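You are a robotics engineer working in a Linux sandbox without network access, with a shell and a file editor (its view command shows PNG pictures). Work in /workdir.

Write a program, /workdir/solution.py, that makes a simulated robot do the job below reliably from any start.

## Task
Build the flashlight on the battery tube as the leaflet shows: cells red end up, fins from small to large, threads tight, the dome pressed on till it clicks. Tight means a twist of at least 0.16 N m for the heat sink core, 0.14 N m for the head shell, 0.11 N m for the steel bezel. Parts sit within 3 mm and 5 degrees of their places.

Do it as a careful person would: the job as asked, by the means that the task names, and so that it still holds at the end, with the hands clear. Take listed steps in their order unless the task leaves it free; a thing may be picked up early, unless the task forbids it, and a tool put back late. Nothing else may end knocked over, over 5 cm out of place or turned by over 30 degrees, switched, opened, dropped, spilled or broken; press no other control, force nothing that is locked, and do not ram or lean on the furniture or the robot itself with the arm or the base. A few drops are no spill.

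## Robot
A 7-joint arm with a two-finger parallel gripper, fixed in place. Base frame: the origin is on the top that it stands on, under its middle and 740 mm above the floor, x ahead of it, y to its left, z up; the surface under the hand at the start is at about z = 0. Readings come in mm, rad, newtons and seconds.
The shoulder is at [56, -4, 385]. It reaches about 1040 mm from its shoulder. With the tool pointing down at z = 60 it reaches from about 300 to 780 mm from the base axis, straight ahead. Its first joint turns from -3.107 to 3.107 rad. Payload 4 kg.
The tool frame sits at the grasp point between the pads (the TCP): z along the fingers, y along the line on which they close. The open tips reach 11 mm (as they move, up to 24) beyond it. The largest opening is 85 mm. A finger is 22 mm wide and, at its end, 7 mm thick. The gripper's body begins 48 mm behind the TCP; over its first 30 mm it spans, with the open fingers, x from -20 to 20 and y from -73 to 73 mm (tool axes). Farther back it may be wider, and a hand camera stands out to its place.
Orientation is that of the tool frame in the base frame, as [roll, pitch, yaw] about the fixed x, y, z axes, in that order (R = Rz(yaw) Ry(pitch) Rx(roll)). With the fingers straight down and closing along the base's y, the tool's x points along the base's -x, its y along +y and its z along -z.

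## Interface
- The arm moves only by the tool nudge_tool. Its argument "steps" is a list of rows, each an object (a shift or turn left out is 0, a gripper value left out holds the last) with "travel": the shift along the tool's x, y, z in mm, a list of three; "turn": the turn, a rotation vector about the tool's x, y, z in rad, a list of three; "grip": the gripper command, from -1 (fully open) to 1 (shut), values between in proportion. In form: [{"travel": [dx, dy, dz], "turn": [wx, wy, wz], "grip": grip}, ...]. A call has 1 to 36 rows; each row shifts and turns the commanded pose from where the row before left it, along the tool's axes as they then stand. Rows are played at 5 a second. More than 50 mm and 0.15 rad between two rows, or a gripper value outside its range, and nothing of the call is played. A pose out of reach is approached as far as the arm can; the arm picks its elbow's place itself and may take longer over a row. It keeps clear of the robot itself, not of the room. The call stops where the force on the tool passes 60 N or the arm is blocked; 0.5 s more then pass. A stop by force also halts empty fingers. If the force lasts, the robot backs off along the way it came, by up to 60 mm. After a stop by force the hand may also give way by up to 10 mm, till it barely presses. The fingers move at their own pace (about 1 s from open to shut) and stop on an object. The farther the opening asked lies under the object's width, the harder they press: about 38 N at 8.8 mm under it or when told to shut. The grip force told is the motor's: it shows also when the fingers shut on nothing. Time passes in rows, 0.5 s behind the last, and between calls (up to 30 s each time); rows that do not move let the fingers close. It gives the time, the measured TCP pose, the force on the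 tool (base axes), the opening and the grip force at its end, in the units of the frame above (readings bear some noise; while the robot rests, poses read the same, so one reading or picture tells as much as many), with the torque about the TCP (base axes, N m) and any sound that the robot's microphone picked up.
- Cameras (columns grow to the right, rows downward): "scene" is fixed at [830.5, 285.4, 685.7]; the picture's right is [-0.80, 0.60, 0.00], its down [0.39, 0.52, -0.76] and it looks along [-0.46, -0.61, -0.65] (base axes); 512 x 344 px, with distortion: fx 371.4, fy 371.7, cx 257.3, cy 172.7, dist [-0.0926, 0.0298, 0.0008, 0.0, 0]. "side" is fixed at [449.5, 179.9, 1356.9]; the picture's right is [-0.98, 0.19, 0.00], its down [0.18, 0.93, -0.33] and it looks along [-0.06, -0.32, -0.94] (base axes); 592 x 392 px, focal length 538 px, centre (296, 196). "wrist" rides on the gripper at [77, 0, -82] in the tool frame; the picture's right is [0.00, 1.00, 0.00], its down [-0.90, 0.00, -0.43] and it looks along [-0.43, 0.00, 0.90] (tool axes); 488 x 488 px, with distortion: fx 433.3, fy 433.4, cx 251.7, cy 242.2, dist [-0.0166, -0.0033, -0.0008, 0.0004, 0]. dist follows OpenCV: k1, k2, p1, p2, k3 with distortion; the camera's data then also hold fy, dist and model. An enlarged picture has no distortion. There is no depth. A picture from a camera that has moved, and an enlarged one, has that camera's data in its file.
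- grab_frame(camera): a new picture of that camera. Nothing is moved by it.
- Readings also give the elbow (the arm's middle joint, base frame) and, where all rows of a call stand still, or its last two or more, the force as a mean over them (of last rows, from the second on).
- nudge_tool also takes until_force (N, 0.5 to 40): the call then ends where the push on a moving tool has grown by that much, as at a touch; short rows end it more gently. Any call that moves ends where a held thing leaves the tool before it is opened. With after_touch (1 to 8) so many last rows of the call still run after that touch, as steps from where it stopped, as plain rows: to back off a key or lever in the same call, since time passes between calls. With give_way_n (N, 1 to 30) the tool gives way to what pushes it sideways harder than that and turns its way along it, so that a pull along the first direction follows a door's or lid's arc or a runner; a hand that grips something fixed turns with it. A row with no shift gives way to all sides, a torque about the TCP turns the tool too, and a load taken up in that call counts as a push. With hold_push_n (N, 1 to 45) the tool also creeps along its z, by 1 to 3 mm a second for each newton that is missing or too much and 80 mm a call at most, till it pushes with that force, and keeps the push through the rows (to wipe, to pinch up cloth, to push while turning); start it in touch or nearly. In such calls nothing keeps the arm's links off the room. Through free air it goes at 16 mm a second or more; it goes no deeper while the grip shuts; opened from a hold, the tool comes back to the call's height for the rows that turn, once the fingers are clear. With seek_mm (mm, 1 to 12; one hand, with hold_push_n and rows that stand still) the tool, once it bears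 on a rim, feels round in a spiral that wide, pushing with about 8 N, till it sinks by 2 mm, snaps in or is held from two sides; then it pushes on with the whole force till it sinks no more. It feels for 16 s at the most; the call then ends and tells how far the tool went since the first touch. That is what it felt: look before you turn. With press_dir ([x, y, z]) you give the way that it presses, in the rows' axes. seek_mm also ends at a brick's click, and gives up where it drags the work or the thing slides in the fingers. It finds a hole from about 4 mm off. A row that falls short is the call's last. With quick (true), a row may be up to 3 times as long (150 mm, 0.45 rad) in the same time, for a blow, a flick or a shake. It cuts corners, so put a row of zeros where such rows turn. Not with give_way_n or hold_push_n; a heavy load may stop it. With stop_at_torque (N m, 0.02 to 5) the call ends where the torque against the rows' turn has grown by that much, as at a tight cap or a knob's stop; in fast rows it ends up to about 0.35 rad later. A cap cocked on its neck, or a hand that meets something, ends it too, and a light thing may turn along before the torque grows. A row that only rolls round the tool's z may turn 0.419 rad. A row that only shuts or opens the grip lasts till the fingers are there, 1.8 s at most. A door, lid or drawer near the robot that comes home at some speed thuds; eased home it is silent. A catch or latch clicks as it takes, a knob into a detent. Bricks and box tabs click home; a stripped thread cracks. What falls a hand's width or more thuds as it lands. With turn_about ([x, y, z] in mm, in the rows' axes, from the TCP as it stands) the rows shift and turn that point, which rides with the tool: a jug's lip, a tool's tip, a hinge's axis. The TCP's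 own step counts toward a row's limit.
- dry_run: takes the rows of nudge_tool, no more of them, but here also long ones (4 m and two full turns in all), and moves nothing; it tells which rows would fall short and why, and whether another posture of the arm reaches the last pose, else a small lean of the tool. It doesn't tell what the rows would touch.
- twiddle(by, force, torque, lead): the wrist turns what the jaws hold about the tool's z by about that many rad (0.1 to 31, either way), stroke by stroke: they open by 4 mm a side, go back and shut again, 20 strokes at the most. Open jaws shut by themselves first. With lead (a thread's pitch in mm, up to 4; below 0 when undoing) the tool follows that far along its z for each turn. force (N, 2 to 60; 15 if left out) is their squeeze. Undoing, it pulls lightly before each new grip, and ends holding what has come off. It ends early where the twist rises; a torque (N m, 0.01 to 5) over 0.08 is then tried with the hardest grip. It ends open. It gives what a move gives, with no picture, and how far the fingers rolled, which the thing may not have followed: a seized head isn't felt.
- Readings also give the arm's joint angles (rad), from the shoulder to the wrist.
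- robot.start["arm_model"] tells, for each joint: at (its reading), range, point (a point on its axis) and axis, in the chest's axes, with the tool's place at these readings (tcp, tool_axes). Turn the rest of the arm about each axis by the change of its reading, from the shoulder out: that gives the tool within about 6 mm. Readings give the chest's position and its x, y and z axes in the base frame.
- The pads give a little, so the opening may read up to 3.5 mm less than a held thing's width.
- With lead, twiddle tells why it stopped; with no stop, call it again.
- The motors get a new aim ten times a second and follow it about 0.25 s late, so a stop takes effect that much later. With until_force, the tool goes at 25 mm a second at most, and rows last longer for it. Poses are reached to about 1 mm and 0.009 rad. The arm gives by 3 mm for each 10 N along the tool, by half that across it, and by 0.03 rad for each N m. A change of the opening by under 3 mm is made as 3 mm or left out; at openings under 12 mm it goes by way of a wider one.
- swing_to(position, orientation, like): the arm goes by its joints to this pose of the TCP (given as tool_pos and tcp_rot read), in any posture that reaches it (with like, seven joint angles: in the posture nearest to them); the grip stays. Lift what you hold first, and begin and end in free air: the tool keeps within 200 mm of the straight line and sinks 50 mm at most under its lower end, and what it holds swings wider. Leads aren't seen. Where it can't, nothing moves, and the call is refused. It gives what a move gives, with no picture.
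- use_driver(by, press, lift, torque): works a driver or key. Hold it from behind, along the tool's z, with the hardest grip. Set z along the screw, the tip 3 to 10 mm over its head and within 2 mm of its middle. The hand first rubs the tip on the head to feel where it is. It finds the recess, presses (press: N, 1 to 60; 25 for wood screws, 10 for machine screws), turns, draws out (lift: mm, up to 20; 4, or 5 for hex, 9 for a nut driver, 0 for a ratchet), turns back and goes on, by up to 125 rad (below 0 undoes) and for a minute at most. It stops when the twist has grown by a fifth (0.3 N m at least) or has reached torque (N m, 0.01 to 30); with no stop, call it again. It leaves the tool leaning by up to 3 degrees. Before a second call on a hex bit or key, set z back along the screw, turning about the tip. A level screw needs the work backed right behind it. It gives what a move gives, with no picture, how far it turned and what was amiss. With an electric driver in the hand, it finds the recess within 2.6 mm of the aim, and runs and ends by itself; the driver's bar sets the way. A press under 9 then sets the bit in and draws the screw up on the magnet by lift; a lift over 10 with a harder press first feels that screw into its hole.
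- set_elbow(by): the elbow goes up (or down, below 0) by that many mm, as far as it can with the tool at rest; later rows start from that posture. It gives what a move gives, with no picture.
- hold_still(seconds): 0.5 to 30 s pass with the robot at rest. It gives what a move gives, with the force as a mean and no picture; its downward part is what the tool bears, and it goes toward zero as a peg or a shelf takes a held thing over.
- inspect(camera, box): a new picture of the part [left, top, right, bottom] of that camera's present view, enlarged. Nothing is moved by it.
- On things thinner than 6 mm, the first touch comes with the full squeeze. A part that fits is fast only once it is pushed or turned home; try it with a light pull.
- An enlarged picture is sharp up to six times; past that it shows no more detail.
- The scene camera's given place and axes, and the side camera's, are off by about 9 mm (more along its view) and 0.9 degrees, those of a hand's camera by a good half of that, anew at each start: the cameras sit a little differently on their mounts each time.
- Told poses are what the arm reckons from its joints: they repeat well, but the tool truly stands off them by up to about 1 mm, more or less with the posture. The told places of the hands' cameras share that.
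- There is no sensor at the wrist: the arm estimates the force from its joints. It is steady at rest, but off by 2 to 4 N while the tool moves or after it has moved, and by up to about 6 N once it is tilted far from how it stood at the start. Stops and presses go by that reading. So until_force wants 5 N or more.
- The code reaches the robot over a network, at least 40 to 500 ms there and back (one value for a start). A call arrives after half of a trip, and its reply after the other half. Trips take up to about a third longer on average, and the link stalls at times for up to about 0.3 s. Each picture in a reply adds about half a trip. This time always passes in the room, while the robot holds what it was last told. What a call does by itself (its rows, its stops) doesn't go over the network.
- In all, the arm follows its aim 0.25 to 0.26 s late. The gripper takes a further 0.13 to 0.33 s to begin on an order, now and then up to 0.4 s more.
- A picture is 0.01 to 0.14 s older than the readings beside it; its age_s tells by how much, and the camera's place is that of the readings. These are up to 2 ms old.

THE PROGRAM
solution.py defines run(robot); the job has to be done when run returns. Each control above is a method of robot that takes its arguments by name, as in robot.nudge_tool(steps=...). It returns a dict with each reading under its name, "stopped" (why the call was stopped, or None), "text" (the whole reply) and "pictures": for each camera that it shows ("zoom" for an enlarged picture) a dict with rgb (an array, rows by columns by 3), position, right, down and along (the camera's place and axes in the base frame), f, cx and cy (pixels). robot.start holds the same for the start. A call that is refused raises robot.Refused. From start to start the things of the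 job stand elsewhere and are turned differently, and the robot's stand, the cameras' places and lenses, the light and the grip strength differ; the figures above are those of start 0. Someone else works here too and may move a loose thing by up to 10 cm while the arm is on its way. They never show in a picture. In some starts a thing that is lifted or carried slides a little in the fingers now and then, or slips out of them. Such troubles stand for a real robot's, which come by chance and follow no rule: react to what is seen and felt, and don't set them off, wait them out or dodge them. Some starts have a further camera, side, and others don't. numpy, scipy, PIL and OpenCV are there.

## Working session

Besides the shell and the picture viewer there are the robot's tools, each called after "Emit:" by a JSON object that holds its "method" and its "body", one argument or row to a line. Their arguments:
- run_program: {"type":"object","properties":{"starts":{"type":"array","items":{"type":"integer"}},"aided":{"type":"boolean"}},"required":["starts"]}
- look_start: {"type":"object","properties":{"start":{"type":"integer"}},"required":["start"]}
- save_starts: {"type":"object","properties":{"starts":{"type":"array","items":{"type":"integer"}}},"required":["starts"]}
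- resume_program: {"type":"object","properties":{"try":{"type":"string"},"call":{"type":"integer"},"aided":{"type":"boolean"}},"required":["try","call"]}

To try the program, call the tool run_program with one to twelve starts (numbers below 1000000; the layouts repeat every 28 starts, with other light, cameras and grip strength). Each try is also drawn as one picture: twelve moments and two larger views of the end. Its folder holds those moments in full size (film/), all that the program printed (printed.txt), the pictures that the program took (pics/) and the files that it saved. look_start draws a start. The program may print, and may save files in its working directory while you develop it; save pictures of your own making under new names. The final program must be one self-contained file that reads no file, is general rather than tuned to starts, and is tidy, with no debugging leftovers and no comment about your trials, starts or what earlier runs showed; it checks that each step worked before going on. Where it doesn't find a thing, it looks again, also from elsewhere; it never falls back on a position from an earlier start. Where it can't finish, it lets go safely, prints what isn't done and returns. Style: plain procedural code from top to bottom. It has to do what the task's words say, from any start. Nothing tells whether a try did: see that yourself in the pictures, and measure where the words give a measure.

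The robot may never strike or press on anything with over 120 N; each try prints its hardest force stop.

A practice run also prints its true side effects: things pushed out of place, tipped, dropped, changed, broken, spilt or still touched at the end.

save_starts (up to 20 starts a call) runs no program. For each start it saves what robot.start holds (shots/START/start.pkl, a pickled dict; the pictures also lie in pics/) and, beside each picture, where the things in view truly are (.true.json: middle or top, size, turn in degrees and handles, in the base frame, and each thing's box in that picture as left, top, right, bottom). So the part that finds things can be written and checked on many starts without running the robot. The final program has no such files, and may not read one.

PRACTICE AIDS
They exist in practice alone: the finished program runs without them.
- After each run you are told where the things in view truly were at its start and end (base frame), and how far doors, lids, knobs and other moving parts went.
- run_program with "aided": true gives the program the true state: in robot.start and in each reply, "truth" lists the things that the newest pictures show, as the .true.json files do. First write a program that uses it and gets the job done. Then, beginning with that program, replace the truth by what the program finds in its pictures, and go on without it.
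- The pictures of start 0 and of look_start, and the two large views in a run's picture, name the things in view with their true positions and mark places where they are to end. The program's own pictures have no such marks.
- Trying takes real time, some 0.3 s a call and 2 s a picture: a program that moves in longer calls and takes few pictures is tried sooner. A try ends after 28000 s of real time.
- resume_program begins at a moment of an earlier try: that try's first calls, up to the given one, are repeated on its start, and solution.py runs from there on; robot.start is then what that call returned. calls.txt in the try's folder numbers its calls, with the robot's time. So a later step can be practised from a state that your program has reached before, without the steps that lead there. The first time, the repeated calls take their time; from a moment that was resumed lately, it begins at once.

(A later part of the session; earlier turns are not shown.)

```bash
cd /workdir; sed -n '/checkpoint 16/,$p' runs/026_start14/trace.txt | cut -c1-230; echo ======; sed -n '/checkpoint 16/,$p' runs/026_start3/trace.txt | cut -c1-230
```

```text
[426 942s] ---- checkpoint 16 gasket cpu 43
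[428 946s] posture True [ 0.17 0. 0.22 0.01 -0.15 0.01 0.17] 128
[431 948s] measure gasket 0.88 1.0 0.7
[431 948s] grasp gasket (([ 184.92, -232.97, 11. ]), ([0., 0., 1.])) [ 0.4 2.88 -0.12 70.4 ] None
[435 956s] closed 52.0 52.4 [-0.38 0.54 0.39]
[436 958s] whisked 2.9446544351830672 [ 234.42 -282.47 6. ] [ 49.5 -49.5 14. ] 51.1 None
[442 965s] measure gasket 0.86 1.0 0.8
[442 965s] grasp gasket (([ 234.93, -282.01, 6. ]), ([0., 0., 1.])) [ 0.02 2.88 0. 25.7 ] None
[446 972s] closed 6.8 7.7 [ 0.28 0.13 -0.01]
[451 979s] in hand gasket [-0.34 0.28 -0.18] [ 0.01 0. -1. ] 0.78 0.86
[455 984s] lined up gasket [0.16 0.3 6.54] [0. 0. 1.]
[456 987s] lowered gasket True [-0.04 -0. 1.74] 1.7442059670063372
[459 990s] seat gasket [0.23 0.02 2.31] 185.4093863787423 [0. 0. 1.] 0.79 0.99
[459 990s] ---- checkpoint 17 lens cpu 44
[461 995s] posture False [ 0.06 0. 0.08 0. -0.04 0. 0.06] 144
[464 997s] measure lens 0.85 0.92 0.9
[464 997s] grasp lens (([ 185.1, -151. , 14. ]), ([0., 0., 1.])) [ 0.81 2.88 -0.24 65.2 ] None
[468 1006s] closed 47.2 47.2 [-0.06 -0.3 0.54]
[473 1012s] in hand lens [-0.12 0.21 -0.39] [-0.24 -0.01 -0.97] 0.75 0.75
[478 1018s] lined up lens [ 0.77 -0.3 5.72] [-0. 0. 1.]
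[479 1021s] lowered lens True [ 0.77 -0.1 2.22] 0.1221254575530395
[482 1024s] seat lens [-0.16 0.02 -1.43] 186.37158686515116 [ 0.05 -0. 1. ] 0.75 0.75
[482 1024s] ---- checkpoint 18 bezel cpu 45
[484 1029s] posture False [ 0.07 0. 0.1 0. -0.12 0. 0.12] 103
[487 1032s] measure bezel 0.82 1.0 1.1
[487 1032s] grasp bezel (([ 152.11, -332.76, 6. ]), ([0., 0., 1.])) [ 0.02 3.14 0. 77.2 ] None
[491 1040s] closed 58.9 59.2 [-0.01 -0.04 0.55]
[494 1046s] posture True [-0.2 0.01 -0.25 -0. 0.08 -0. -0.08] 82
[497 1050s] in hand bezel [ 0.22 0.08 -0.5 ] [-0. 0. -1.] 0.71 0.56
[498 1051s] lined up bezel [ 0.19 0.02 10. ] [-0. -0. 1.]
[499 1057s] lowered bezel True [ 0.09 -0.08 5.8 ] 0.49562188636411975
[500 1123s] twiddle None 16.581 6 [ 399.9 -172.6 198.8]
[501 1150s] ! twiddle the twist at the wrist rose to the torque asked for [] [-0.3, 0.1, 1.0]
[501 1150s] twiddle the twist at the wrist rose to the torque asked for 2.077 3 [ 399.6 -173.1 198.7]
[501 1150s] tight True
[504 1153s] seat bezel [-0.09 -0.04 1.08] 170.47580097080044 [-0. 0. 1.] 0.75 1.0
[504 1153s] ---- checkpoint 19 dome cpu 46
[507 1160s] posture False [-0.06 0. -0.07 0. 0.11 0. -0.11] 72
[510 1162s] measure dome 0.83 0.9 1.3
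[510 1162s] grasp dome (([ 89.52, -243.95, 6. ]), ([0., 0., 1.])) [ 0.54 3.4 -0.12 66. ] None
[514 1170s] closed 47.6 48 [ 0.08 -0.4 1.01]
[517 1177s] posture True [-0.2 0.02 -0.26 -0.01 0.09 0.01 -0.1 ] 82
[520 1180s] in hand dome [-1.35 0.11 2.11] [-0.2 -0. -0.98] 0.75 0.33
[521 1181s] lined up dome [-0.08 -0.44 10.38] [ 0. -0. 1.]
[522 1185s] lowered dome False [-0.04 -0.27 1.07] -1.5334099566728696
[525 1188s] seat dome [-0.01 -0.1 -0.6 ] 194.80488225199767 [-0.01 0. 1. ] 0.64 0.9
[528 1196s] press [ 0.54 -0.34 1.6 ] [0.7, -0.6, 2.2] stopped in row 17: the force on the tool changed by as much as was asked; the commanded pose now lies on the row's line, as far along as the tool got
[529 1199s] press [ 0.84 -0.24 1.5 ] [0.5, -1.4, 3.3] stopped in row 9: the force on the tool changed by as much as was asked; the commanded pose now lies on the row's line, as far along as the tool got
[530 1201s] press [ 0.74 -0.34 1.6 ] [0.6, -0.4, 2.8] stopped in row 9: the force on the tool changed by as much as was asked; the commanded pose now lies on the row's line, as far along as the tool got
[531 1204s] press [ 0.84 -0.14 1.6 ] [0.0, 0.1, 3.1] stopped in row 6: the force on the tool changed by as much as was asked; the commanded pose now lies on the row's line, as far along as the tool got
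[533 1207s] clicked False
[534 1207s] seat dome [-0.48 0.29 -0.43] 194.97181844785902 [ 0.02 -0.01 1. ] 0.69 0.94
[534 1207s] ---- checkpoint 20 end cpu 47
======
[414 849s] ---- checkpoint 16 gasket cpu 42
[416 852s] posture True [ 0.15 -0. 0.2 0.01 -0.15 0.01 0.17] 128
[419 854s] measure gasket 0.89 1.0 0.6
[419 854s] grasp gasket (([ 184.96, -232.45, 11. ]), ([0., 0., 1.])) [ 0.4 2.88 -0.12 70.4 ] None
[423 861s] closed 52.0 52.4 [-0.51 -0.68 0.29]
[424 863s] whisked 2.9465304661740603 [ 234.46 -281.95 6. ] [ 49.5 -49.5 14. ] 51.3 None
[430 869s] measure gasket 0.88 1.0 2.0
[430 869s] grasp gasket (([ 233.24, -280.16, 6. ]), ([0., 0., 1.])) [ 0.02 2.88 0. 25.7 ] None
[434 875s] closed 6.9 7.7 [-0.03 0.2 -0.31]
[439 882s] in hand gasket [-0.32 0.32 -0.19] [-0. 0. -1.] 0.77 0.87
[440 883s] lined up gasket [ 0.04 -0.38 9.69] [0. 0. 1.]
[441 886s] lowered gasket True [-0.15 -0.43 1.79] 1.7895724650583418
[444 889s] seat gasket [ 0.09 -0.33 2.08] 185.18298239154018 [-0. -0. 1.] 0.8 0.99
[444 889s] ---- checkpoint 17 lens cpu 43
[446 893s] posture False [ 0.04 0. 0.06 0. -0.03 0. 0.04] 134
[449 895s] measure lens 0.85 0.92 0.1
[449 895s] grasp lens (([ 185.03, -150.66, 14. ]), ([0., 0., 1.])) [ 0.81 2.88 -0.24 65.2 ] None
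[453 902s] closed 47.1 47.2 [0.41 0.05 0.24]
[458 909s] in hand lens [-0.19 -0. -0.28] [-0.23 0.01 -0.97] 0.76 0.76
[459 910s] lined up lens [-0.2 -0.31 9.03] [ 0. -0. 1.]
[460 913s] lowered lens False [-0.05 0.07 2.93] 0.8292261733726036
[463 916s] seat lens [ 0.6 -0.23 2.72] 190.5180837373774 [-0. -0. 1.] 0.86 0.86
[463 916s] ---- checkpoint 18 bezel cpu 44
[467 921s] measure bezel 0.85 1.0 1.0
[467 921s] grasp bezel (([ 271.47, -172.28, 6. ]), ([0., 0., 1.])) [ 0.01 2.88 0. 77.2 ] None
[471 928s] closed 59.1 59.2 [0.23 0.18 0.15]
[476 934s] in hand bezel [ 0.51 0.09 -0.81] [ 0. 0. -1.] 0.71 0.85
[478 936s] lined up bezel [0.06 0.32 8.21] [-0. -0. 1.]
[479 941s] lowered bezel True [-0.64 -0.28 5.71] 0.40508289601623915
[480 1007s] twiddle None 16.406 6 [ 398.8 -172.3 198.5]
[481 1034s] ! twiddle the twist at the wrist rose to the torque asked for [] [0.2, -0.7, 0.9]
[481 1034s] twiddle the twist at the wrist rose to the torque asked for 2.077 3 [ 399.3 -172.3 198.5]
[481 1034s] tight True
[484 1037s] seat bezel [-0.25 -0.2 1.06] 170.46232381594433 [-0. 0. 1.] 0.78 1.0
[484 1037s] ---- checkpoint 19 dome cpu 45
[486 1042s] posture False [ 0.15 0. 0.23 0.01 -0.14 0.01 0.14] 192
[489 1045s] measure dome 0.78 0.57 6.8
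[489 1045s] grasp dome (([ 69.38, -429.09, 0. ]), ([0., 0., 1.])) [ 0.01 3.14 0. 66. ] None
[493 1052s] closed 47.6 48 [ 0.52 -0.61 -0.01]
[496 1058s] posture True [-0.3 0.03 -0.39 -0.01 0.17 0.01 -0.17] 52
[499 1061s] in hand dome [-1.21 0.11 1.54] [ 0.03 0. -1. ] 0.55 0.4
[499 1061s] in hand dome [-6.01 -1.65 0.57] [ 0.43 0.05 -0.9 ] 0.53 0.4
[499 1061s] in hand dome [-1.74 -0.71 5.2 ] [ 0.78 0.01 -0.62] 0.31 0.59
[504 1066s] lined up dome [0.06 0.84 6.03] [ 0.01 -0. 1. ]
[505 1068s] lowered dome False [0.54 0.25 1.73] -0.874395622593795
[508 1071s] seat dome [-0.02 -0.3 -0.8 ] 194.5999651693482 [-0. -0. 1.] 0.67 0.9
[511 1078s] press [ 0.74 -0.18 1.2 ] [-0.8, -1.2, 2.4] stopped in row 17: the force on the tool changed by as much as was asked; the commanded pose now lies on the row's line, as far along as the tool got
[512 1080s] press [ 0.54 -0.18 1.2 ] [1.1, -0.6, 4.1] stopped in row 8: the force on the tool changed by as much as was asked; the commanded pose now lies on the row's line, as far along as the tool got
[513 1082s] press [ 0.54 -0.08 1.2 ] [3.0, 0.6, 2.2] stopped in row 9: the force on the tool changed by as much as was asked; the commanded pose now lies on the row's line, as far along as the tool got
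[514 1084s] press [ 0.84 -0.18 1.2 ] [0.0, -0.4, 5.0] stopped in row 6: the force on the tool changed by as much as was asked; the commanded pose now lies on the row's line, as far along as the tool got
[516 1087s] clicked False
[517 1087s] seat dome [-0.7 -0.11 -0.82] 194.57752934175414 [ 0.03 -0.01 1. ] 0.73 0.91
[517 1087s] ---- checkpoint 20 end cpu 46
```

View /workdir/runs/026_start14/film.png

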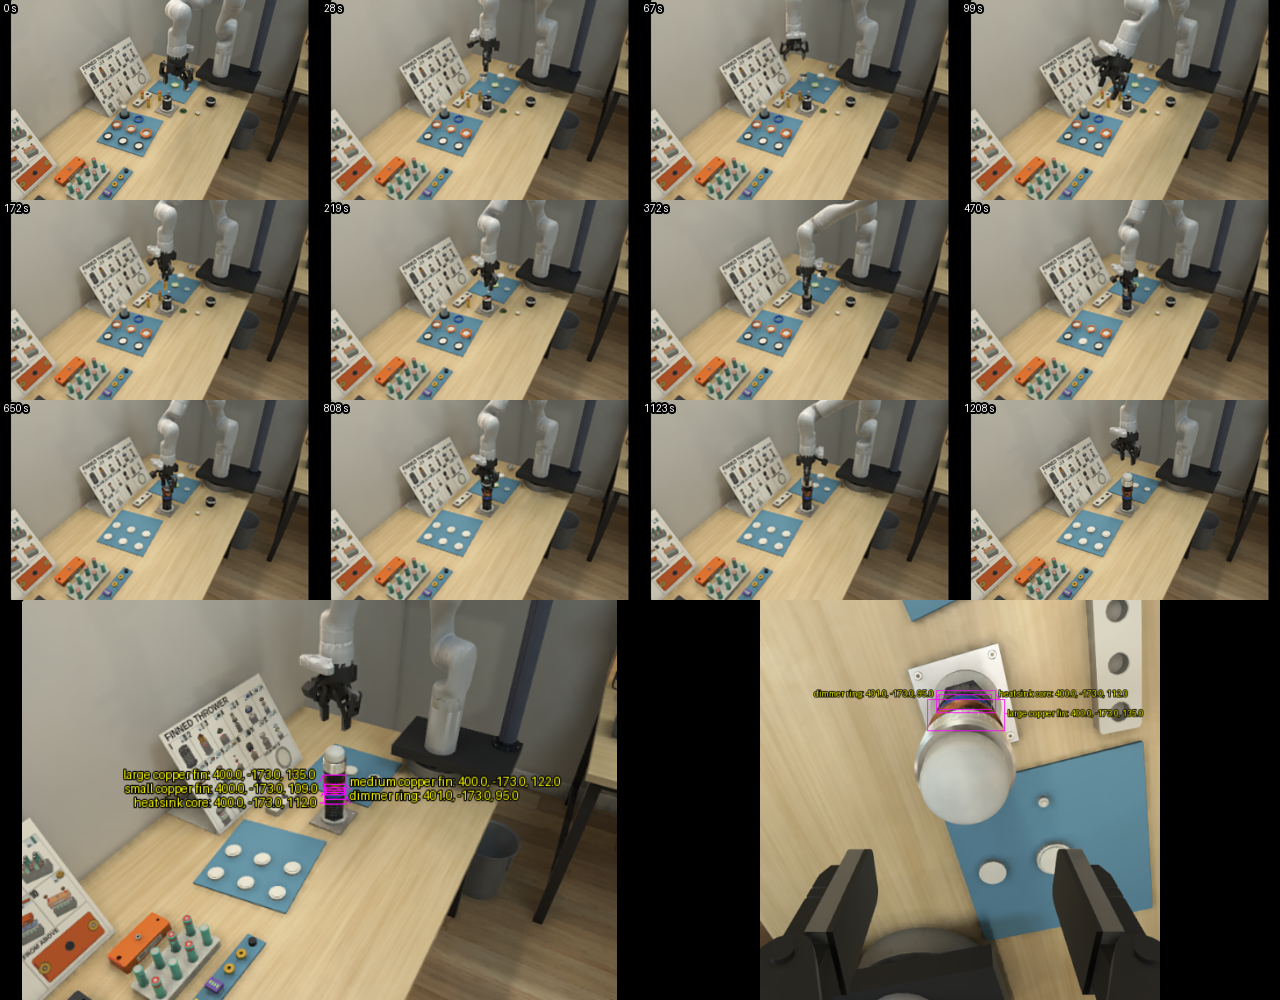

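```bash
cd /workdir && wc -l src/*.py && cat src/10_head.py src/12_parts.py src/20_arm.py
```

```text
   32 src/10_head.py
   71 src/12_parts.py
  177 src/20_arm.py
  111 src/30_camera.py
  220 src/40_fit.py
  100 src/45_room.py
  146 src/50_bench.py
  150 src/52_find.py
  323 src/60_grasp.py
   92 src/70_build.py
   31 src/80_run.py
   79 src/90_dev.py
 1532 total
"""Build the finned flashlight on its battery tube.

The wrist camera is first calibrated on the screws of the tube's base plate, then the bench is
surveyed. Every part is a solid of revolution, so one outline per part serves to find it, to measure
it in the fingers and to check its seat. Units are mm, rad and N; a part's pose is the middle of its
underside and its axis, a tool pose is the TCP and a rotation matrix.
"""
from types import SimpleNamespace

import cv2
import numpy as np
from scipy.optimize import least_squares
from scipy.spatial.transform import Rotation

UP = np.array([0.0, 0.0, 1.0])
DOWNWARD = np.diag([-1.0, 1.0, -1.0])

# The arm and its hand.
SHOULDER = np.array([60.0, 0.0, 384.7])
UPPER_ARM, FOREARM, HAND = 420.8, 314.3, 309.5
JOINT_LOW = np.array([-3.05, -2.19, -3.05, 0.04, -3.05, -2.04, -3.05])
JOINT_HIGH = np.array([3.05, 2.19, 3.05, 2.53, 3.05, 2.04, 3.05])
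CAMERA_PLACE = np.array([77.0, 0.0, -82.0])
CAMERA_AXES = Rotation.from_euler("zy", [90, -25.5], degrees=True).as_matrix()
WIDE_OPEN = 85.0
TIP_REACH = ([0, 10, 21, 32.5, 42.3, 53.2, 64.4, 74.5, 85], [23.8, 24.2, 24.1, 23.3, 22.2, 20.5, 17.8, 15, 11])

# The tube on its base plate; heights are over the bench.
SCREWS = np.array([[43, 39, 10], [-43, 39, 10], [-43, -39, 10], [43, -39, 10.0]])
POCKET_RADIUS, POCKET_FLOOR, TUBE_TOP = 11.5, 16.0, 85.3
MAT_TOP, LEAFLET_SLOPE = 6.0, 2.5
PEDESTAL = np.array([[x, y, 25.0] for x in (-115, 125) for y in (-115, 115)])

# Colours as log(red / green), log(blue / green) and log(brightness / the bench's): low and high limits.
PAINTS = {
    "wood": ((0.03, -0.37, -1.1), (0.17, -0.12, 0.6)),
    "mat": ((-0.5, 0.04, -1.6), (-0.2, 0.22, 0.3)),
    "yellow": ((-0.05, -2.5, -1.3), (0.45, -0.38, 0.9)),
    "red": ((0.34, -0.55, -1.5), (2.0, 0.2, 0.6)),
    "copper": ((0.19, -0.7, -1.3), (0.8, -0.14, 0.9)),
    "green": ((-1.8, -1.5, -1.6), (-0.13, -0.12, 0.6)),
    "blue": ((-1.4, 0.28, -1.8), (-0.2, 1.4, 0.4)),
    "white": ((-0.13, -0.13, -0.25), (0.07, 0.08, 1.0)),
    "grey": ((-0.22, -0.12, -1.0), (0.07, 0.11, 0.4)),
    "metal": ((-0.2, -0.15, -1.0), (0.12, 0.15, 1.2)),
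    "black": ((-0.26, -0.15, -4.0), (0.15, 0.3, -0.5)),
}

# Outlines as (radius, height, paint of the face that follows), from the underside outward, up and back.
# A paint that ends in "~" marks a corner that shows no edge.
OUTLINES = {
    "tube": [(0, 10, "~"), (25.3, 10, "black~"), (25.3, 76.2, ""), (23.8, 76.6, "metal"), (23.7, 84, ""), (23, 85, ""),
             (21.9, 85, ""), (21.7, 16, "~"), (0, 16, "")],
    "cell": [(0, 0, ""), (9.2, 0.2, "yellow"), (9.2, 53.1, "red"), (9.2, 58.8, "yellow"), (9.2, 64.3, "yellow"),
             (7.6, 65, "red"), (3.4, 65, ""), (0, 65, "")],
    "board": [(0, 0, ""), (20.6, 0, ""), (20.6, 2, "~"), (20.3, 2.2, "yellow"), (18, 2.2, "green"), (9.6, 2.2, "~"),
              (9.6, 12.5, "black"), (3, 12.5, "~"), (2.7, 14, "yellow"), (0, 14, "")],
    "core": [(0, 9.2, ""), (24.1, 9.2, "black"), (24, 0, "black"), (27, 0.2, "black"), (27, 12.4, "black~"), (26.5, 13, "black"),
             (17, 13, "metal"), (17, 64, ""), (16.3, 64.3, "metal~"), (16.3, 70.9, ""), (14.3, 71, ""), (13.4, 70, "~"), (13.4, 66.7, ""),
             (0, 66.7, "")],
    "dimmer": [(17.6, 0.5, "blue"), (25.7, 0, "blue"), (25.8, 9, "blue"), (24.8, 10, "blue"), (18.4, 10, "blue"), (17.6, 9, "blue")],
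    "spacer": [(17.7, 0, "black"), (22, 0.6, "black"), (22, 4.3, "black"), (21.4, 5, "black~"), (18.2, 5, "~"), (17.6, 4.3, "black")],
    "small fin": [(17.5, 0.9, "copper~"), (23.4, 0, ""), (23.4, 7.8, "copper"), (18.4, 8, ""), (17.5, 7.1, "")],
    "medium fin": [(17.5, 0.9, "copper~"), (26.1, 0, ""), (26.1, 7.8, "copper"), (18.4, 8, ""), (17.5, 7.1, "")],
    "large fin": [(17.5, 0.9, "copper~"), (28.9, 0, ""), (28.9, 7.8, "copper"), (18.4, 8, ""), (17.5, 7.1, "")],
    "pill": [(0, 0, "yellow"), (13, 0.7, "yellow"), (13, 9.3, ""), (11.5, 11, "white"), (2.4, 11, "~"), (1.6, 14, "yellow~"),
             (0, 14.5, "")],
    "centring ring": [(4, 0, "white~"), (8, 0.6, "grey"), (8, 4.1, ""), (7.2, 5, "white"), (4.8, 5, ""), (3.9, 4.1, "")],
    "shell": [(17.3, 0.7, "black"), (23.6, 0.5, "black"), (23.6, 8, "black~"), (28.7, 22, "black~"), (28.6, 30, "black"),
              (26.6, 30, "metal"), (26.6, 37.2, ""), (25.5, 38.2, ""), (24.6, 38, "black"), (24.6, 24, "black~"), (17.3, 9, "black~")],
    "reflector": [(8.7, 0.6, ""), (12, 0.3, ""), (23.9, 20.2, ""), (23.8, 32.3, ""), (22.6, 32.3, ""), (8.7, 5.3, "")],
    "gasket": [(21.4, 3.3, "green~"), (24.4, 3, "green~"), (24.4, 0, "green~"), (26.2, 0, "green"), (26.2, 7.8, "green"),
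               (24.4, 7.5, "green"), (24.6, 4.5, "green"), (21.4, 4.7, "")],
    "lens": [(0, 0, ""), (23.3, 0.5, ""), (23.6, 6, ""), (0, 11, "")],
    "lens on stand": [(0, -7.5, ""), (17.8, -7.5, ""), (17.8, -0.1, "grey"), (0, -0.1, ""), (0, 0, ""), (23.3, 0.5, ""),
                      (23.6, 6, "mat"), (20, 6, "~"), (0, 11, "")],
    "bezel": [(27, 0.3, "metal"), (29.6, 0.3, ""), (29.6, 27.9, ""), (27.6, 30, "metal"), (22.2, 30, ""), (21.4, 29.1, ""),
              (21.4, 24.3, ""), (27, 24.3, "~")],
    "dome": [(0, 0, "white"), (21.5, 0.5, "grey"), (21.5, 4, "~"), (24, 4, "grey"), (23.9, 23.5, "white~"), (22.5, 27.2, "white~"),
             (19.8, 29.9, "white~"), (15, 31.3, "white~"), (0, 32, "")],
}

# The parts in the leaflet's order.
ORDER = ["cell", "cell", "cell", "board", "core", "dimmer", "spacer", "small fin", "spacer", "medium fin", "spacer",
         "large fin", "pill", "centring ring", "shell", "reflector", "gasket", "lens", "bezel", "dome"]
STANDS = {"spacer": 14, "small fin": 14, "medium fin": 14, "large fin": 14, "centring ring": 14, "gasket": 11, "lens": 14}
SEARCH_ORDER = [("board", "dimmer", "gasket", "small fin", "medium fin", "large fin", "spacer"),
                ("cell", "pill", "core", "shell", "reflector", "bezel", "dome", "lens"), ("centring ring",)]

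# Per part: its width between the pads, the fingertips' height over its underside, and how far under its width they shut.
GRIPS = {"cell": (18.4, 57, 9), "board": (19.2, 5.5, 9), "core": (34, 40, 9), "dimmer": (51.6, 2, 9), "spacer": (44, 0.7, 9),
         "small fin": (46.8, 1.5, 9), "medium fin": (52.2, 1.5, 9), "large fin": (57.8, 1.5, 9), "pill": (26, 4.5, 9),
         "centring ring": (16, 0.8, 4), "shell": (57.4, 15, 9), "reflector": (47.8, 24, 5), "gasket": (7.7, 1.8, 7.7),
         "gasket on stand": (52.4, -3.8, 1.4), "lens": (47.2, 1.2, 9), "bezel": (59.2, 8, 9), "dome": (48, 10, 5)}
HOVER, SLANT = 60.0, 0.27

# Heights of each part's underside: seated, where it first meets the work, and where the hand can lower it no further.
SEATS = {"cell": (16, 85.3, 31.5), "board": (81, 85.3, 81), "core": (76.6, 85.3, 81.9), "dimmer": (89.6, 147.6, 89.6),
         "spacer": (99.6, 147.6, 99.6), "small fin": (104.6, 147.6, 104.6), "medium fin": (117.6, 147.6, 117.6),
         "large fin": (130.6, 147.6, 130.6), "pill": (143.2, 147.6, 143.2), "centring ring": (154.2, 157.7, 154.2),
         "shell": (139.4, 159, 144.7), "reflector": (154.1, 177.6, 154.1), "gasket": (183.1, 186.4, 183.1),
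         "lens": (187.8, 191.1, 189.9), "bezel": (169.4, 198.8, 174.7), "dome": (195.4, 199.4, 198)}
THREADS = {"core": 0.16, "shell": 0.14, "bezel": 0.11}


# ---------------------------------------------------------------- geometry

def unit(vector):
    return np.asarray(vector, float) / np.linalg.norm(vector)


def turned(rotation_vector):
    return Rotation.from_rotvec(rotation_vector).as_matrix()


def about_y(angle):
    return turned([0, angle, 0])


def about_z(angle):
    return turned([0, 0, angle])


def angle_between(a, b):
    return float(np.arccos(np.clip(np.dot(a, b), -1, 1)))


def frame_of(axis):
    """The rotation that takes the vertical to this axis by the shortest way."""
    hinge = np.cross(UP, axis)
    if np.linalg.norm(hinge) < 1e-9:
        return np.eye(3) if axis[2] > 0 else DOWNWARD
    return turned(unit(hinge) * angle_between(UP, axis))


def tip_reach(opening):
    return float(np.interp(opening, *TIP_REACH))


def joints_for(pos, rot, margin=0.05):
    """Joint angles for a tool pose with the elbow straight up, or None if it is out of reach."""
    wrist = pos - HAND * rot[:, 2] - SHOULDER
    cosine = (wrist @ wrist - UPPER_ARM ** 2 - FOREARM ** 2) / (2 * UPPER_ARM * FOREARM)
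    if cosine > 0.975:
        return None
    q1, q4 = np.arctan2(wrist[1], wrist[0]), np.arccos(max(cosine, -1))
    q2 = np.arctan2(np.hypot(*wrist[:2]), wrist[2]) - np.arctan2(FOREARM * np.sin(q4), UPPER_ARM + FOREARM * np.cos(q4))
    rest = (about_z(q1) @ about_y(q2 + q4)).T @ rot @ np.diag([-1, -1, 1])
    side = 1 if rest[0, 2] >= 0 else -1
    q5 = -np.arctan2(side * rest[1, 2], side * rest[0, 2])
    q6 = side * np.arccos(np.clip(rest[2, 2], -1, 1))
    q7 = -np.arctan2(side * rest[2, 1], -side * rest[2, 0])
    joints = np.array([q1, q2, 0, q4, q5, q6, q7])
    return joints if np.all(joints > JOINT_LOW + margin) and np.all(joints < JOINT_HIGH - margin) else None


def pose_for(joints):
    upper = about_z(joints[0]) @ about_y(joints[1])
    fore = upper @ about_z(-joints[2]) @ about_y(joints[3])
    rot = fore @ about_z(-joints[4]) @ about_y(joints[5]) @ about_z(-joints[6]) @ np.diag([-1, -1, 1])
    return SHOULDER + UPPER_ARM * upper[:, 2] + FOREARM * fore[:, 2] + HAND * rot[:, 2], rot


# ---------------------------------------------------------------- moving the arm

def heed(job, reply):
    """Take over the readings of a reply."""
    job.pos = np.array(reply["tool_pos"])
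    job.rot = Rotation.from_euler("xyz", reply["tcp_rot"]).as_matrix()
    job.joints = np.array(reply["joint angles"])
    job.opening = reply["gripper_width"]
    return reply


def lose_aim(job):
    """After a stop the commanded pose is known only roughly, from where the tool stands."""
    job.aim, job.aim_known = (job.pos, job.rot), False


def grip_value(opening):
    return float(np.clip(1 - 2 * opening / WIDE_OPEN, -1, 1))


def between(start, end, step=45.0, turn=0.14):
    """Poses on the straight way from start (left out) to end."""
    spin = Rotation.from_matrix(start[1].T @ end[1]).as_rotvec()
    count = int(max(1, np.ceil(np.linalg.norm(end[0] - start[0]) / step), np.ceil(np.linalg.norm(spin) / turn)))
    return [(start[0] + (end[0] - start[0]) * share, start[1] @ turned(spin * share))
            for share in np.arange(1, count + 1) / count]


def follow(job, poses, opening=None, **options):
    """Run through the poses, one row each, till the end or a stop."""
    for first in range(0, len(poses), 36):
        rows = []
        for pos, rot in poses[first:first + 36]:
            rows.append({"travel": (job.aim[1].T @ (pos - job.aim[0])).round(4).tolist(),
                         "turn": Rotation.from_matrix(job.aim[1].T @ rot).as_rotvec().round(6).tolist()})
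            job.aim = (pos, rot)
        if opening is not None:
            rows[0]["grip"] = grip_value(opening)
        reply = heed(job, job.robot.nudge_tool(steps=rows, **options))
        if reply["stopped"] or np.linalg.norm(job.pos - job.aim[0]) > 15:
            lose_aim(job)
            break
    return reply


def shift(job, offset, step=45.0, **options):
    return follow(job, between(job.aim, (job.aim[0] + offset, job.aim[1]), step), **options)


def set_jaws(job, opening):
    return heed(job, job.robot.nudge_tool(steps=[{"grip": grip_value(opening)}]))


def reset_posture(job):
    """Bring the elbow up with the tool in place, which also makes the commanded pose known again."""
    pos, rot = job.aim
    joints = joints_for(pos, rot, 0)
    if joints is None or job.aim_known and np.abs(joints - job.joints).max() < 0.15:
        return
    trace("posture", job.aim_known, job.joints - joints, round(headroom(job, [job.aim])))
    if headroom(job, joint_way(job.joints, joints)) < 60 * np.abs(joints - job.joints).max():
        return
    try:
        reply = heed(job, job.robot.swing_to(position=pos.tolist(), like=joints.tolist(),
                                             orientation=Rotation.from_matrix(rot).as_euler("xyz").tolist()))
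    except job.robot.Refused:
        return
    job.aim_known = True
    if reply["stopped"]:
        lose_aim(job)


def joint_way(start, goal):
    count = int(np.abs(goal - start).max() / 0.03) + 2
    return [pose_for(start + (goal - start) * share) for share in np.linspace(0, 1, count)]


def plan_way(job, pos, rot):
    """How far to rise here and at the goal so that the way between passes over everything, and that way."""
    ends = [{lift: joints_for(p + lift * UP, r, 0) for lift in range(0, 331, 30)} for p, r in (job.aim, (pos, rot))]
    ends[0] = {lift: joints for lift, joints in ends[0].items() if joints is not None} or {0: job.joints}
    best = (-np.inf, 0, 0, [(pos, rot)])
    for rise, fall in sorted(((a, b) for a in ends[0] for b in ends[1] if ends[1][b] is not None), key=sum):
        way = joint_way(ends[0][rise], ends[1][fall])
        room = headroom(job, way[::2], best[0])
        if room > best[0]:
            best = (room, rise, fall, way)
        if room > 25:
            break
    return best[1:]


def as_rows(start, way):
    """Poses along a finely sampled way, one for each row."""
    poses = [start]
    for pose, following in zip(way, way[1:] + [None]):
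        if following is None or len(between(poses[-1], following)) > 1:
            poses += between(poses[-1], pose)
    return poses[1:]


def travel(job, pos, rot, opening=None):
    """Go to a pose over everything that is in the way: up, across and down."""
    if joints_for(pos, rot, 0) is None:
        return False
    if opening is not None and abs(opening - job.opening) > 3:
        set_jaws(job, opening)
    rise, fall, way = plan_way(job, pos, rot)
    if rise and shift(job, rise * UP)["stopped"]:
        return False
    if follow(job, as_rows(job.aim, way))["stopped"] or np.linalg.norm(job.pos - way[-1][0]) > 15:
        trace("fell short", job.pos, way[-1][0], job.joints, joints_for(*way[-1], 0))
        return False
    reset_posture(job)
    if fall:
        shift(job, -fall * UP)
    return np.linalg.norm(job.pos - pos) < 15
```

```bash
cd /workdir && cat src/60_grasp.py
```

```text
# ---------------------------------------------------------------- taking hold of a part

def grip_for(item):
    return "gasket on stand" if item.name == "gasket" and 9 < middle_of(item.shape, item.pose)[2] - 4 < 22 else item.name


def grasp_pose(item, grasp):
    """The tool pose that has the part's axis between the pads, pitched against the fingers.

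    Steep pitches take the part from its side. The soft gasket is taken by its wall instead.
    """
    width, height, _ = GRIPS[grasp.grip]
    origin, axis = item.pose
    hinge = unit(np.cross(UP, axis)) if abs(axis[2]) < 0.9999 else about_z(np.arctan2(origin[1], origin[0])) @ [0, 1, 0]
    rot = np.column_stack([np.cross(hinge, axis), hinge, axis]) @ about_z(grasp.yaw) @ DOWNWARD @ about_y(grasp.pitch)
    if grasp.side is None:
        anchor = np.array([np.clip(-30 * grasp.pitch, -7, 7), wall_offset(grasp.grip), tip_reach(width)])
        height += (11 - abs(anchor[0])) * abs(np.sin(grasp.pitch))
    else:
        share, sink = grasp.side
        anchor = np.array([0, 0, tip_reach(width) - (sink - 11 * np.cos(grasp.pitch)) / np.sin(grasp.pitch)])
        height = share * item.shape.height
    return origin + height * axis - rot @ anchor, rot


def wall_offset(grip):
    return SHAPES[grip].radius - GRIPS[grip][0] / 2 if grip == "gasket" else 0


def way_out(rot):
    """The steepest direction in which the open fingers come away from a part."""
    return unit(UP - rot[:, 1] * rot[2, 1])


def hindrance(job, maps, points):
    """A cost for how deep and how closely these points come to the things on the bench."""
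    return sum(weight * np.clip(0.5 - height_over(job, heights, points).min(), 0, 12) for weight, heights in maps)


def hindrance_maps(job, without=None):
    known = known_heights(job, without)
    return [(3.0, known), (0.5, widened(job, known, 4)), (0.1, widened(job, known, 10)),
            (0.3, job.clutter), (0.05, widened(job, job.clutter, 10))]


def grasp_styles(item, grip):
    """The ways to take a part, as (cost, pitch, side); side is the share of its length and the tips' depth past its axis."""
    if grip == "gasket":
        return [(0, 0, None)]
    styles = [(3 * abs(pitch) + 2 * (abs(pitch) > SLANT), pitch, None) for pitch in np.radians([0, 7, -7, 14, -14, 22, -22, 32, -32, 45, -45])]
    if item.shape.height > 20:
        deep = min(GRIPS[grip][0] / 2 - 2.5, 14.5)
        styles += [(3 * pitch + 2 + 3 * abs(share - 0.6) + 3 * (sink < deep), pitch, (share, sink))
                   for pitch in np.radians([58, 68, 78, 88]) for share in (0.6, 0.45, 0.8) for sink in (deep, 2.8) if sink > 11 * np.cos(pitch)]
    return styles


def plan_grasp(job, item):
    """The best grasp of a part, straight from above wherever that can be done; None if there is none."""
    maps, grip = hindrance_maps(job, item), grip_for(item)
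    width, grasps = GRIPS[grip][0], []
    for opening in (width + 18, width + 8):
        points = np.vstack([finger_points(opening), finger_points(width), hand_points(opening)])
        for cost, pitch, side in grasp_styles(item, grip):
            for yaw in np.arange(24) * np.pi / 12:
                grasp = SimpleNamespace(grip=grip, yaw=yaw, pitch=pitch, side=side, opening=opening)
                pos, rot = grasp_pose(item, grasp)
                if rot[2, 2] > -0.45 or abs(rot[2, 1]) > 0.6:
                    continue
                joints = [joints_for(pos + rise * way_out(rot), rot, 0.08) for rise in (0, HOVER)]
                if joints[0] is None or joints[1] is None:
                    continue
                tried = sum(np.linalg.norm(pos - other) < 6 and abs(rot[:, 1] @ closing) > 0.95 for other, closing in item.misses)
                grasp.cost = (cost + hindrance(job, maps, pos + points @ rot.T) + 3 * abs(rot[2, 1]) + 2 * (1 + rot[2, 2])
                              + 0.1 * abs(joints[0][6]) + 0.6 * (opening < width + 18) + 2.5 * tried)
                grasps.append(grasp)
    return min(grasps, key=lambda grasp: grasp.cost, default=None)


def look_at(job, shape, pose):
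    return look(job, middle_of(shape, pose), 2 * np.hypot(shape.radius, shape.height / 2) + 30)


def stack_near(job, pose):
    """The built parts as solids, where they may hide a part in this pose."""
    return [(item.shape, item.pose) for item in job.built] if np.linalg.norm((pose[0] - job.tube)[:2]) < 30 else []


def measure(job, item):
    """Measure a loose part from close by; False if it is no longer there."""
    view = look_at(job, item.shape, item.pose)
    for spread in ([3, 3, 1, 0.04, 0.04, 0.04], [4, 4, 4, 0.2, 0.2, 0.2]):
        fit = fit_pose(item.shape, item.pose, [view], spread, solids=stack_near(job, item.pose), finest=0.3)
        moved = np.linalg.norm(middle_of(item.shape, fit.pose) - middle_of(item.shape, item.pose))
        trace("measure", item.name, round(fit.edges, 2), round(fit.paint, 2), round(moved, 1))
        if fit.edges > 0.5 and fit.paint > 0.2 and moved < 10:
            if item.views and moved < 4:
                fit = fit_pose(item.shape, fit.pose, [view] + item.views, [1, 1, 1.5, 0.05, 0.05, 0.05], finest=0.3)
                forget_maps(item.views)
            item.pose = settled(item, fit.pose, [view], 0.2)
            return True
    return False


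def held_pose(job):
    origin, axis = job.held.in_hand
    return job.pos + job.rot @ origin, job.rot @ axis


def lower(job, lengths, direction=-UP, force=7):
    """Feel forward by rows of these lengths; gives why the move was stopped, if it was."""
    poses = [(job.aim[0] + direction * length, job.aim[1]) for length in np.cumsum(lengths)]
    return follow(job, poses, until_force=force)["stopped"]


def let_go(job):
    """Open the jaws a little and draw them off the part."""
    set_jaws(job, min(job.opening + 12, WIDE_OPEN))
    job.held = None
    shift(job, HOVER * way_out(job.rot), 20)


def close_on(job, item, grasp):
    """From over a measured part, go down round it and shut the jaws; False if that fails."""
    grasp.yaw = min(np.arange(72) * np.pi / 36,
                    key=lambda yaw: np.abs(grasp_pose(item, SimpleNamespace(**dict(vars(grasp), yaw=yaw)))[1] - job.aim[1]).sum())
    pos, rot = grasp_pose(item, grasp)
    out, (width, _, squeeze) = way_out(rot), GRIPS[grasp.grip]
    item.misses.append((pos, rot[:, 1]))
    follow(job, between(job.aim, (pos + (HOVER - 15) * out, rot)))
    touched = lower(job, [5] * 6 + [3] * 4, -out, 8)
    miss = pos - job.pos
    if not touched and not lower(job, [np.linalg.norm(miss) / 3] * 3, unit(miss), 8):
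        set_jaws(job, width - squeeze)
        trace("closed", job.opening, width, job.pos - pos)
        if -min(4.5, squeeze - 0.5) < job.opening - width < 2.5:
            return True
        set_jaws(job, grasp.opening)
    trace("missed", touched, job.pos - pos)
    shift(job, HOVER * out, 20)
    return False


def pick_up(job, item):
    """Try once to take a loose part and lift it; False if it is no longer where it was thought to be."""
    grasp = plan_grasp(job, item)
    if grasp is None:
        return False
    pos, rot = grasp_pose(item, grasp)
    if not travel(job, pos + HOVER * way_out(rot), rot, grasp.opening):
        item.misses.append((pos, rot[:, 1]))
        return True
    planned = item.pose
    if not measure(job, item):
        return False
    trace("grasp", item.name, item.pose, np.round([grasp.cost, grasp.yaw, grasp.pitch, grasp.opening], 2), grasp.side)
    changed = angle_between(planned[1], item.pose[1]) > 0.15 or np.linalg.norm(planned[0] - item.pose[0]) > 7
    if changed or grip_for(item) != grasp.grip or not close_on(job, item, grasp):
        return True
    note_stand(job, item)
    if grasp.grip == "gasket on stand":
        whisk_off(job, item)
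        return True
    origin, axis = job.rot.T @ (item.pose[0] - job.pos), job.rot.T @ item.pose[1]
    item.in_hand = (np.array([origin[0], wall_offset(grasp.grip), origin[2]]), unit(axis * [1, 0, 1]))
    item.shape, item.views, item.misses, item.gripped, job.held = SHAPES[item.name], [], [], job.opening, item
    job.loose.remove(item)
    update_skyline(job)
    follow(job, [(job.aim[0] + rise * UP, job.aim[1]) for rise in (2, 5, 10, 16, 24, 36, 50)])
    return True


def note_stand(job, item):
    """The stand that a part leaves behind is in the way from now on."""
    if item.pose[0][2] == STANDS.get(item.name):
        raise_to(job, job.clutter, item.pose[0] + ring(item.shape.radius, 6, 16))


def whisk_off(job, item):
    """Move the gasket from its stand to a flat place near by, where its wall can be pinched.

    Held across, it soon gives way, so this is one low, brisk move with the lightest grip.
    """
    maps, (start, rot) = hindrance_maps(job, item)[:3], job.aim
    clutter = job.clutter.copy()
    raise_to(job, clutter, item.pose[0] + ring(32, 0, 16), erase=True)
    points = np.vstack([finger_points(job.opening + 12, 8), hand_points(job.opening), (item.pose[0] - start + ring(26, 0, 16)) @ rot]) @ rot.T
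    spots = [item.pose[0] * [1, 1, 0] + offset for distance in (70, 85, 100, 120, 150, 190) for offset in ring(distance, 0, 24)]
    options = []
    for cost, place in free_places(job, spots, 32):
        across, drop = (place - item.pose[0]) * [1, 1, 0], place[2] + 5.5 - item.pose[0][2]
        for lift in (14, 30, 46):
            way = [start + across * share + lift * UP for share in np.linspace(0, 1, 8)] + [start + across + drop * UP]
            if all(joints_for(pos, rot, 0.02) is not None for pos in way):
                swept = np.vstack([pos + points for pos in way])
                options.append((cost + hindrance(job, maps + [(1, clutter)], swept)
                                + hindrance(job, [(1, job.clutter)], way[-1] + points) + lift / 20 + np.linalg.norm(across) / 50, place, way))
    if not options:
        raise RuntimeError("there is no free place for the gasket")
    cost, place, way = min(options, key=lambda option: option[0])
    stopped = follow(job, [(way[0], rot)] * 2 + between((way[0], rot), (way[-2], rot)) + [(way[-2], rot), (way[-1], rot)])["stopped"]
    trace("whisked", cost, place, way[-2] - start, job.opening, stopped)
    if not stopped:
        item.pose = (place, UP)
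    item.views, item.misses = [], []
    let_go(job)
    update_skyline(job)


def still_holding(job):
    return job.opening > job.held.gripped - 2.5


def check_hold(job):
    """Measure how the part sits in the fingers; False if it is not seen there."""
    item = job.held
    view = look_at(job, item.shape, held_pose(job))
    pos, rot = view.tool
    best = SimpleNamespace(edges=0)
    for spread in ([1, 0.3, 0.6, 0.01, 0.03, 0], [3, 0.5, 3, 0.03, 0.2, 0], [6, 1, 6, 0.06, 0.4, 0]):
        fit = fit_pose(item.shape, (pos + rot @ item.in_hand[0], rot @ item.in_hand[1]), [view], spread, rot)
        trace("in hand", item.name, rot.T @ (fit.pose[0] - pos) - item.in_hand[0], rot.T @ fit.pose[1], round(fit.edges, 2), round(fit.paint, 2))
        if fit.edges > best.edges + 0.04:
            best = fit
        if best.edges > 0.6:
            break
    if best.edges > 0.42:
        item.in_hand = (rot.T @ (best.pose[0] - pos), rot.T @ best.pose[1])
    return best.edges > 0.42


def upright_pose(job, place, yaw):
    """The tool pose that stands the held part upright on this place."""
    origin, axis = job.held.in_hand
    rot = about_z(yaw) @ DOWNWARD @ frame_of(-axis).T
    return place - rot @ origin, rot


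def plan_placing(job, places):
    """The best of these places for the held part, and the hand's yaw there; None if none is in reach."""
    maps = hindrance_maps(job)
    points = np.vstack([finger_points(job.opening + 12, 8), hand_points(job.opening + 12)])
    options = []
    for extra, place in places:
        for yaw in np.arange(24) * np.pi / 12:
            pos, rot = upright_pose(job, place, yaw)
            joints = [joints_for(pos + rise * UP, rot, 0.1) for rise in (0, HOVER + 20)]
            if joints[0] is not None and joints[1] is not None:
                cost = extra + hindrance(job, maps, pos + points @ rot.T) + 0.1 * np.abs(joints[0] - job.joints).sum() + 0.1 * abs(joints[0][6])
                options.append((cost, place, yaw))
    return min(options, key=lambda option: option[0])[1:] if options else None


def free_places(job, spots, radius):
    """Those spots that are level and empty and that the hand reaches from straight above, each with a cost."""
    heights, places = np.maximum(known_heights(job), job.clutter), []
    discs = [np.vstack([ring(r, 0, 32) for r in np.arange(reach, 0, -8)]) for reach in (radius, radius + 30)]
    for spot in spots:
        near, wide = (-height_over(job, heights, spot + disc) for disc in discs)
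        if np.ptp(near) == 0 and near[0] <= MAT_TOP and all(joints_for(spot + z * UP, DOWNWARD, 0.1) is not None for z in (20, 100)):
            places.append((0.02 * np.ptp(wide) + abs(np.linalg.norm(spot) - 480) / 200, spot + near[0] * UP))
    return sorted(places, key=lambda entry: entry[0])[:40]


def stand_up(job):
    """Stand the held part on a free place, so that it can be taken afresh from straight above."""
    item = job.held
    spots = [bench_point(job, along, forward) for along in range(-300, 361, 30) for forward in range(-60, 241, 30)]
    plan = plan_placing(job, free_places(job, spots, 45))
    if plan is None:
        raise RuntimeError(f"there is no free place for the {item.name}")
    place, yaw = plan
    if not travel(job, *upright_pose(job, place + 25 * UP, yaw)) or not still_holding(job):
        return
    check_hold(job)
    follow(job, between(job.aim, upright_pose(job, place + 12 * UP, yaw), 10, 0.06), until_force=8)
    lower(job, [2] * 4 + [1] * 12, force=6)
    item.pose = (held_pose(job)[0] * [1, 1, 0] + place[2] * UP, UP)
    trace("stood", item.name, held_pose(job), place)
    let_go(job)
    job.loose.append(item)
    update_skyline(job)


def search(job, name, near):
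    """Look for a part that is not where it was: round that place first, then all over the bench."""
    trace("search", name, near)
    if near is not None:
        spots = [near * [1, 1, 0] + about_z(job.heading) @ [along, 0, 0] for along in (-50, 50)]
        views = list(filter(None, (look_from_above(job, spot, 430) for spot in spots)))
        if not take_stock(job, views, [name], lambda point: np.linalg.norm((point - near)[:2]) < 170, fallen=True):
            return
    names = [name] + [item.name for item in job.loose]
    views = survey(job)
    job.loose = []
    map_bench(job, views)
    take_stock(job, views, take_stock(job, views, names), fallen=True)


def fetch(job, name, near):
    """Get a part of this kind into the fingers, pointing along them; near is where one went missing."""
    for _ in range(12):
        items = [item for item in job.loose if item.name == name]
        if job.held and not still_holding(job):
            job.held, near = None, job.pos
            set_jaws(job, WIDE_OPEN)
        elif job.held and abs(job.held.in_hand[1][0]) < (0.1 if name in THREADS else SLANT):
            return
        elif job.held:
            stand_up(job)
        elif not items or near is not None:
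            search(job, name, near)
            update_skyline(job)
            near = None
        else:
            item = max(items, key=lambda item: item.pose[0][2] - 20 * len(item.misses) + 40 * item.pose[1][2])
            if not pick_up(job, item):
                job.loose.remove(item)
                near = middle_of(item.shape, item.pose)
                job.mistaken.append((name, near))
    raise RuntimeError(f"the {name} could not be picked up")
```

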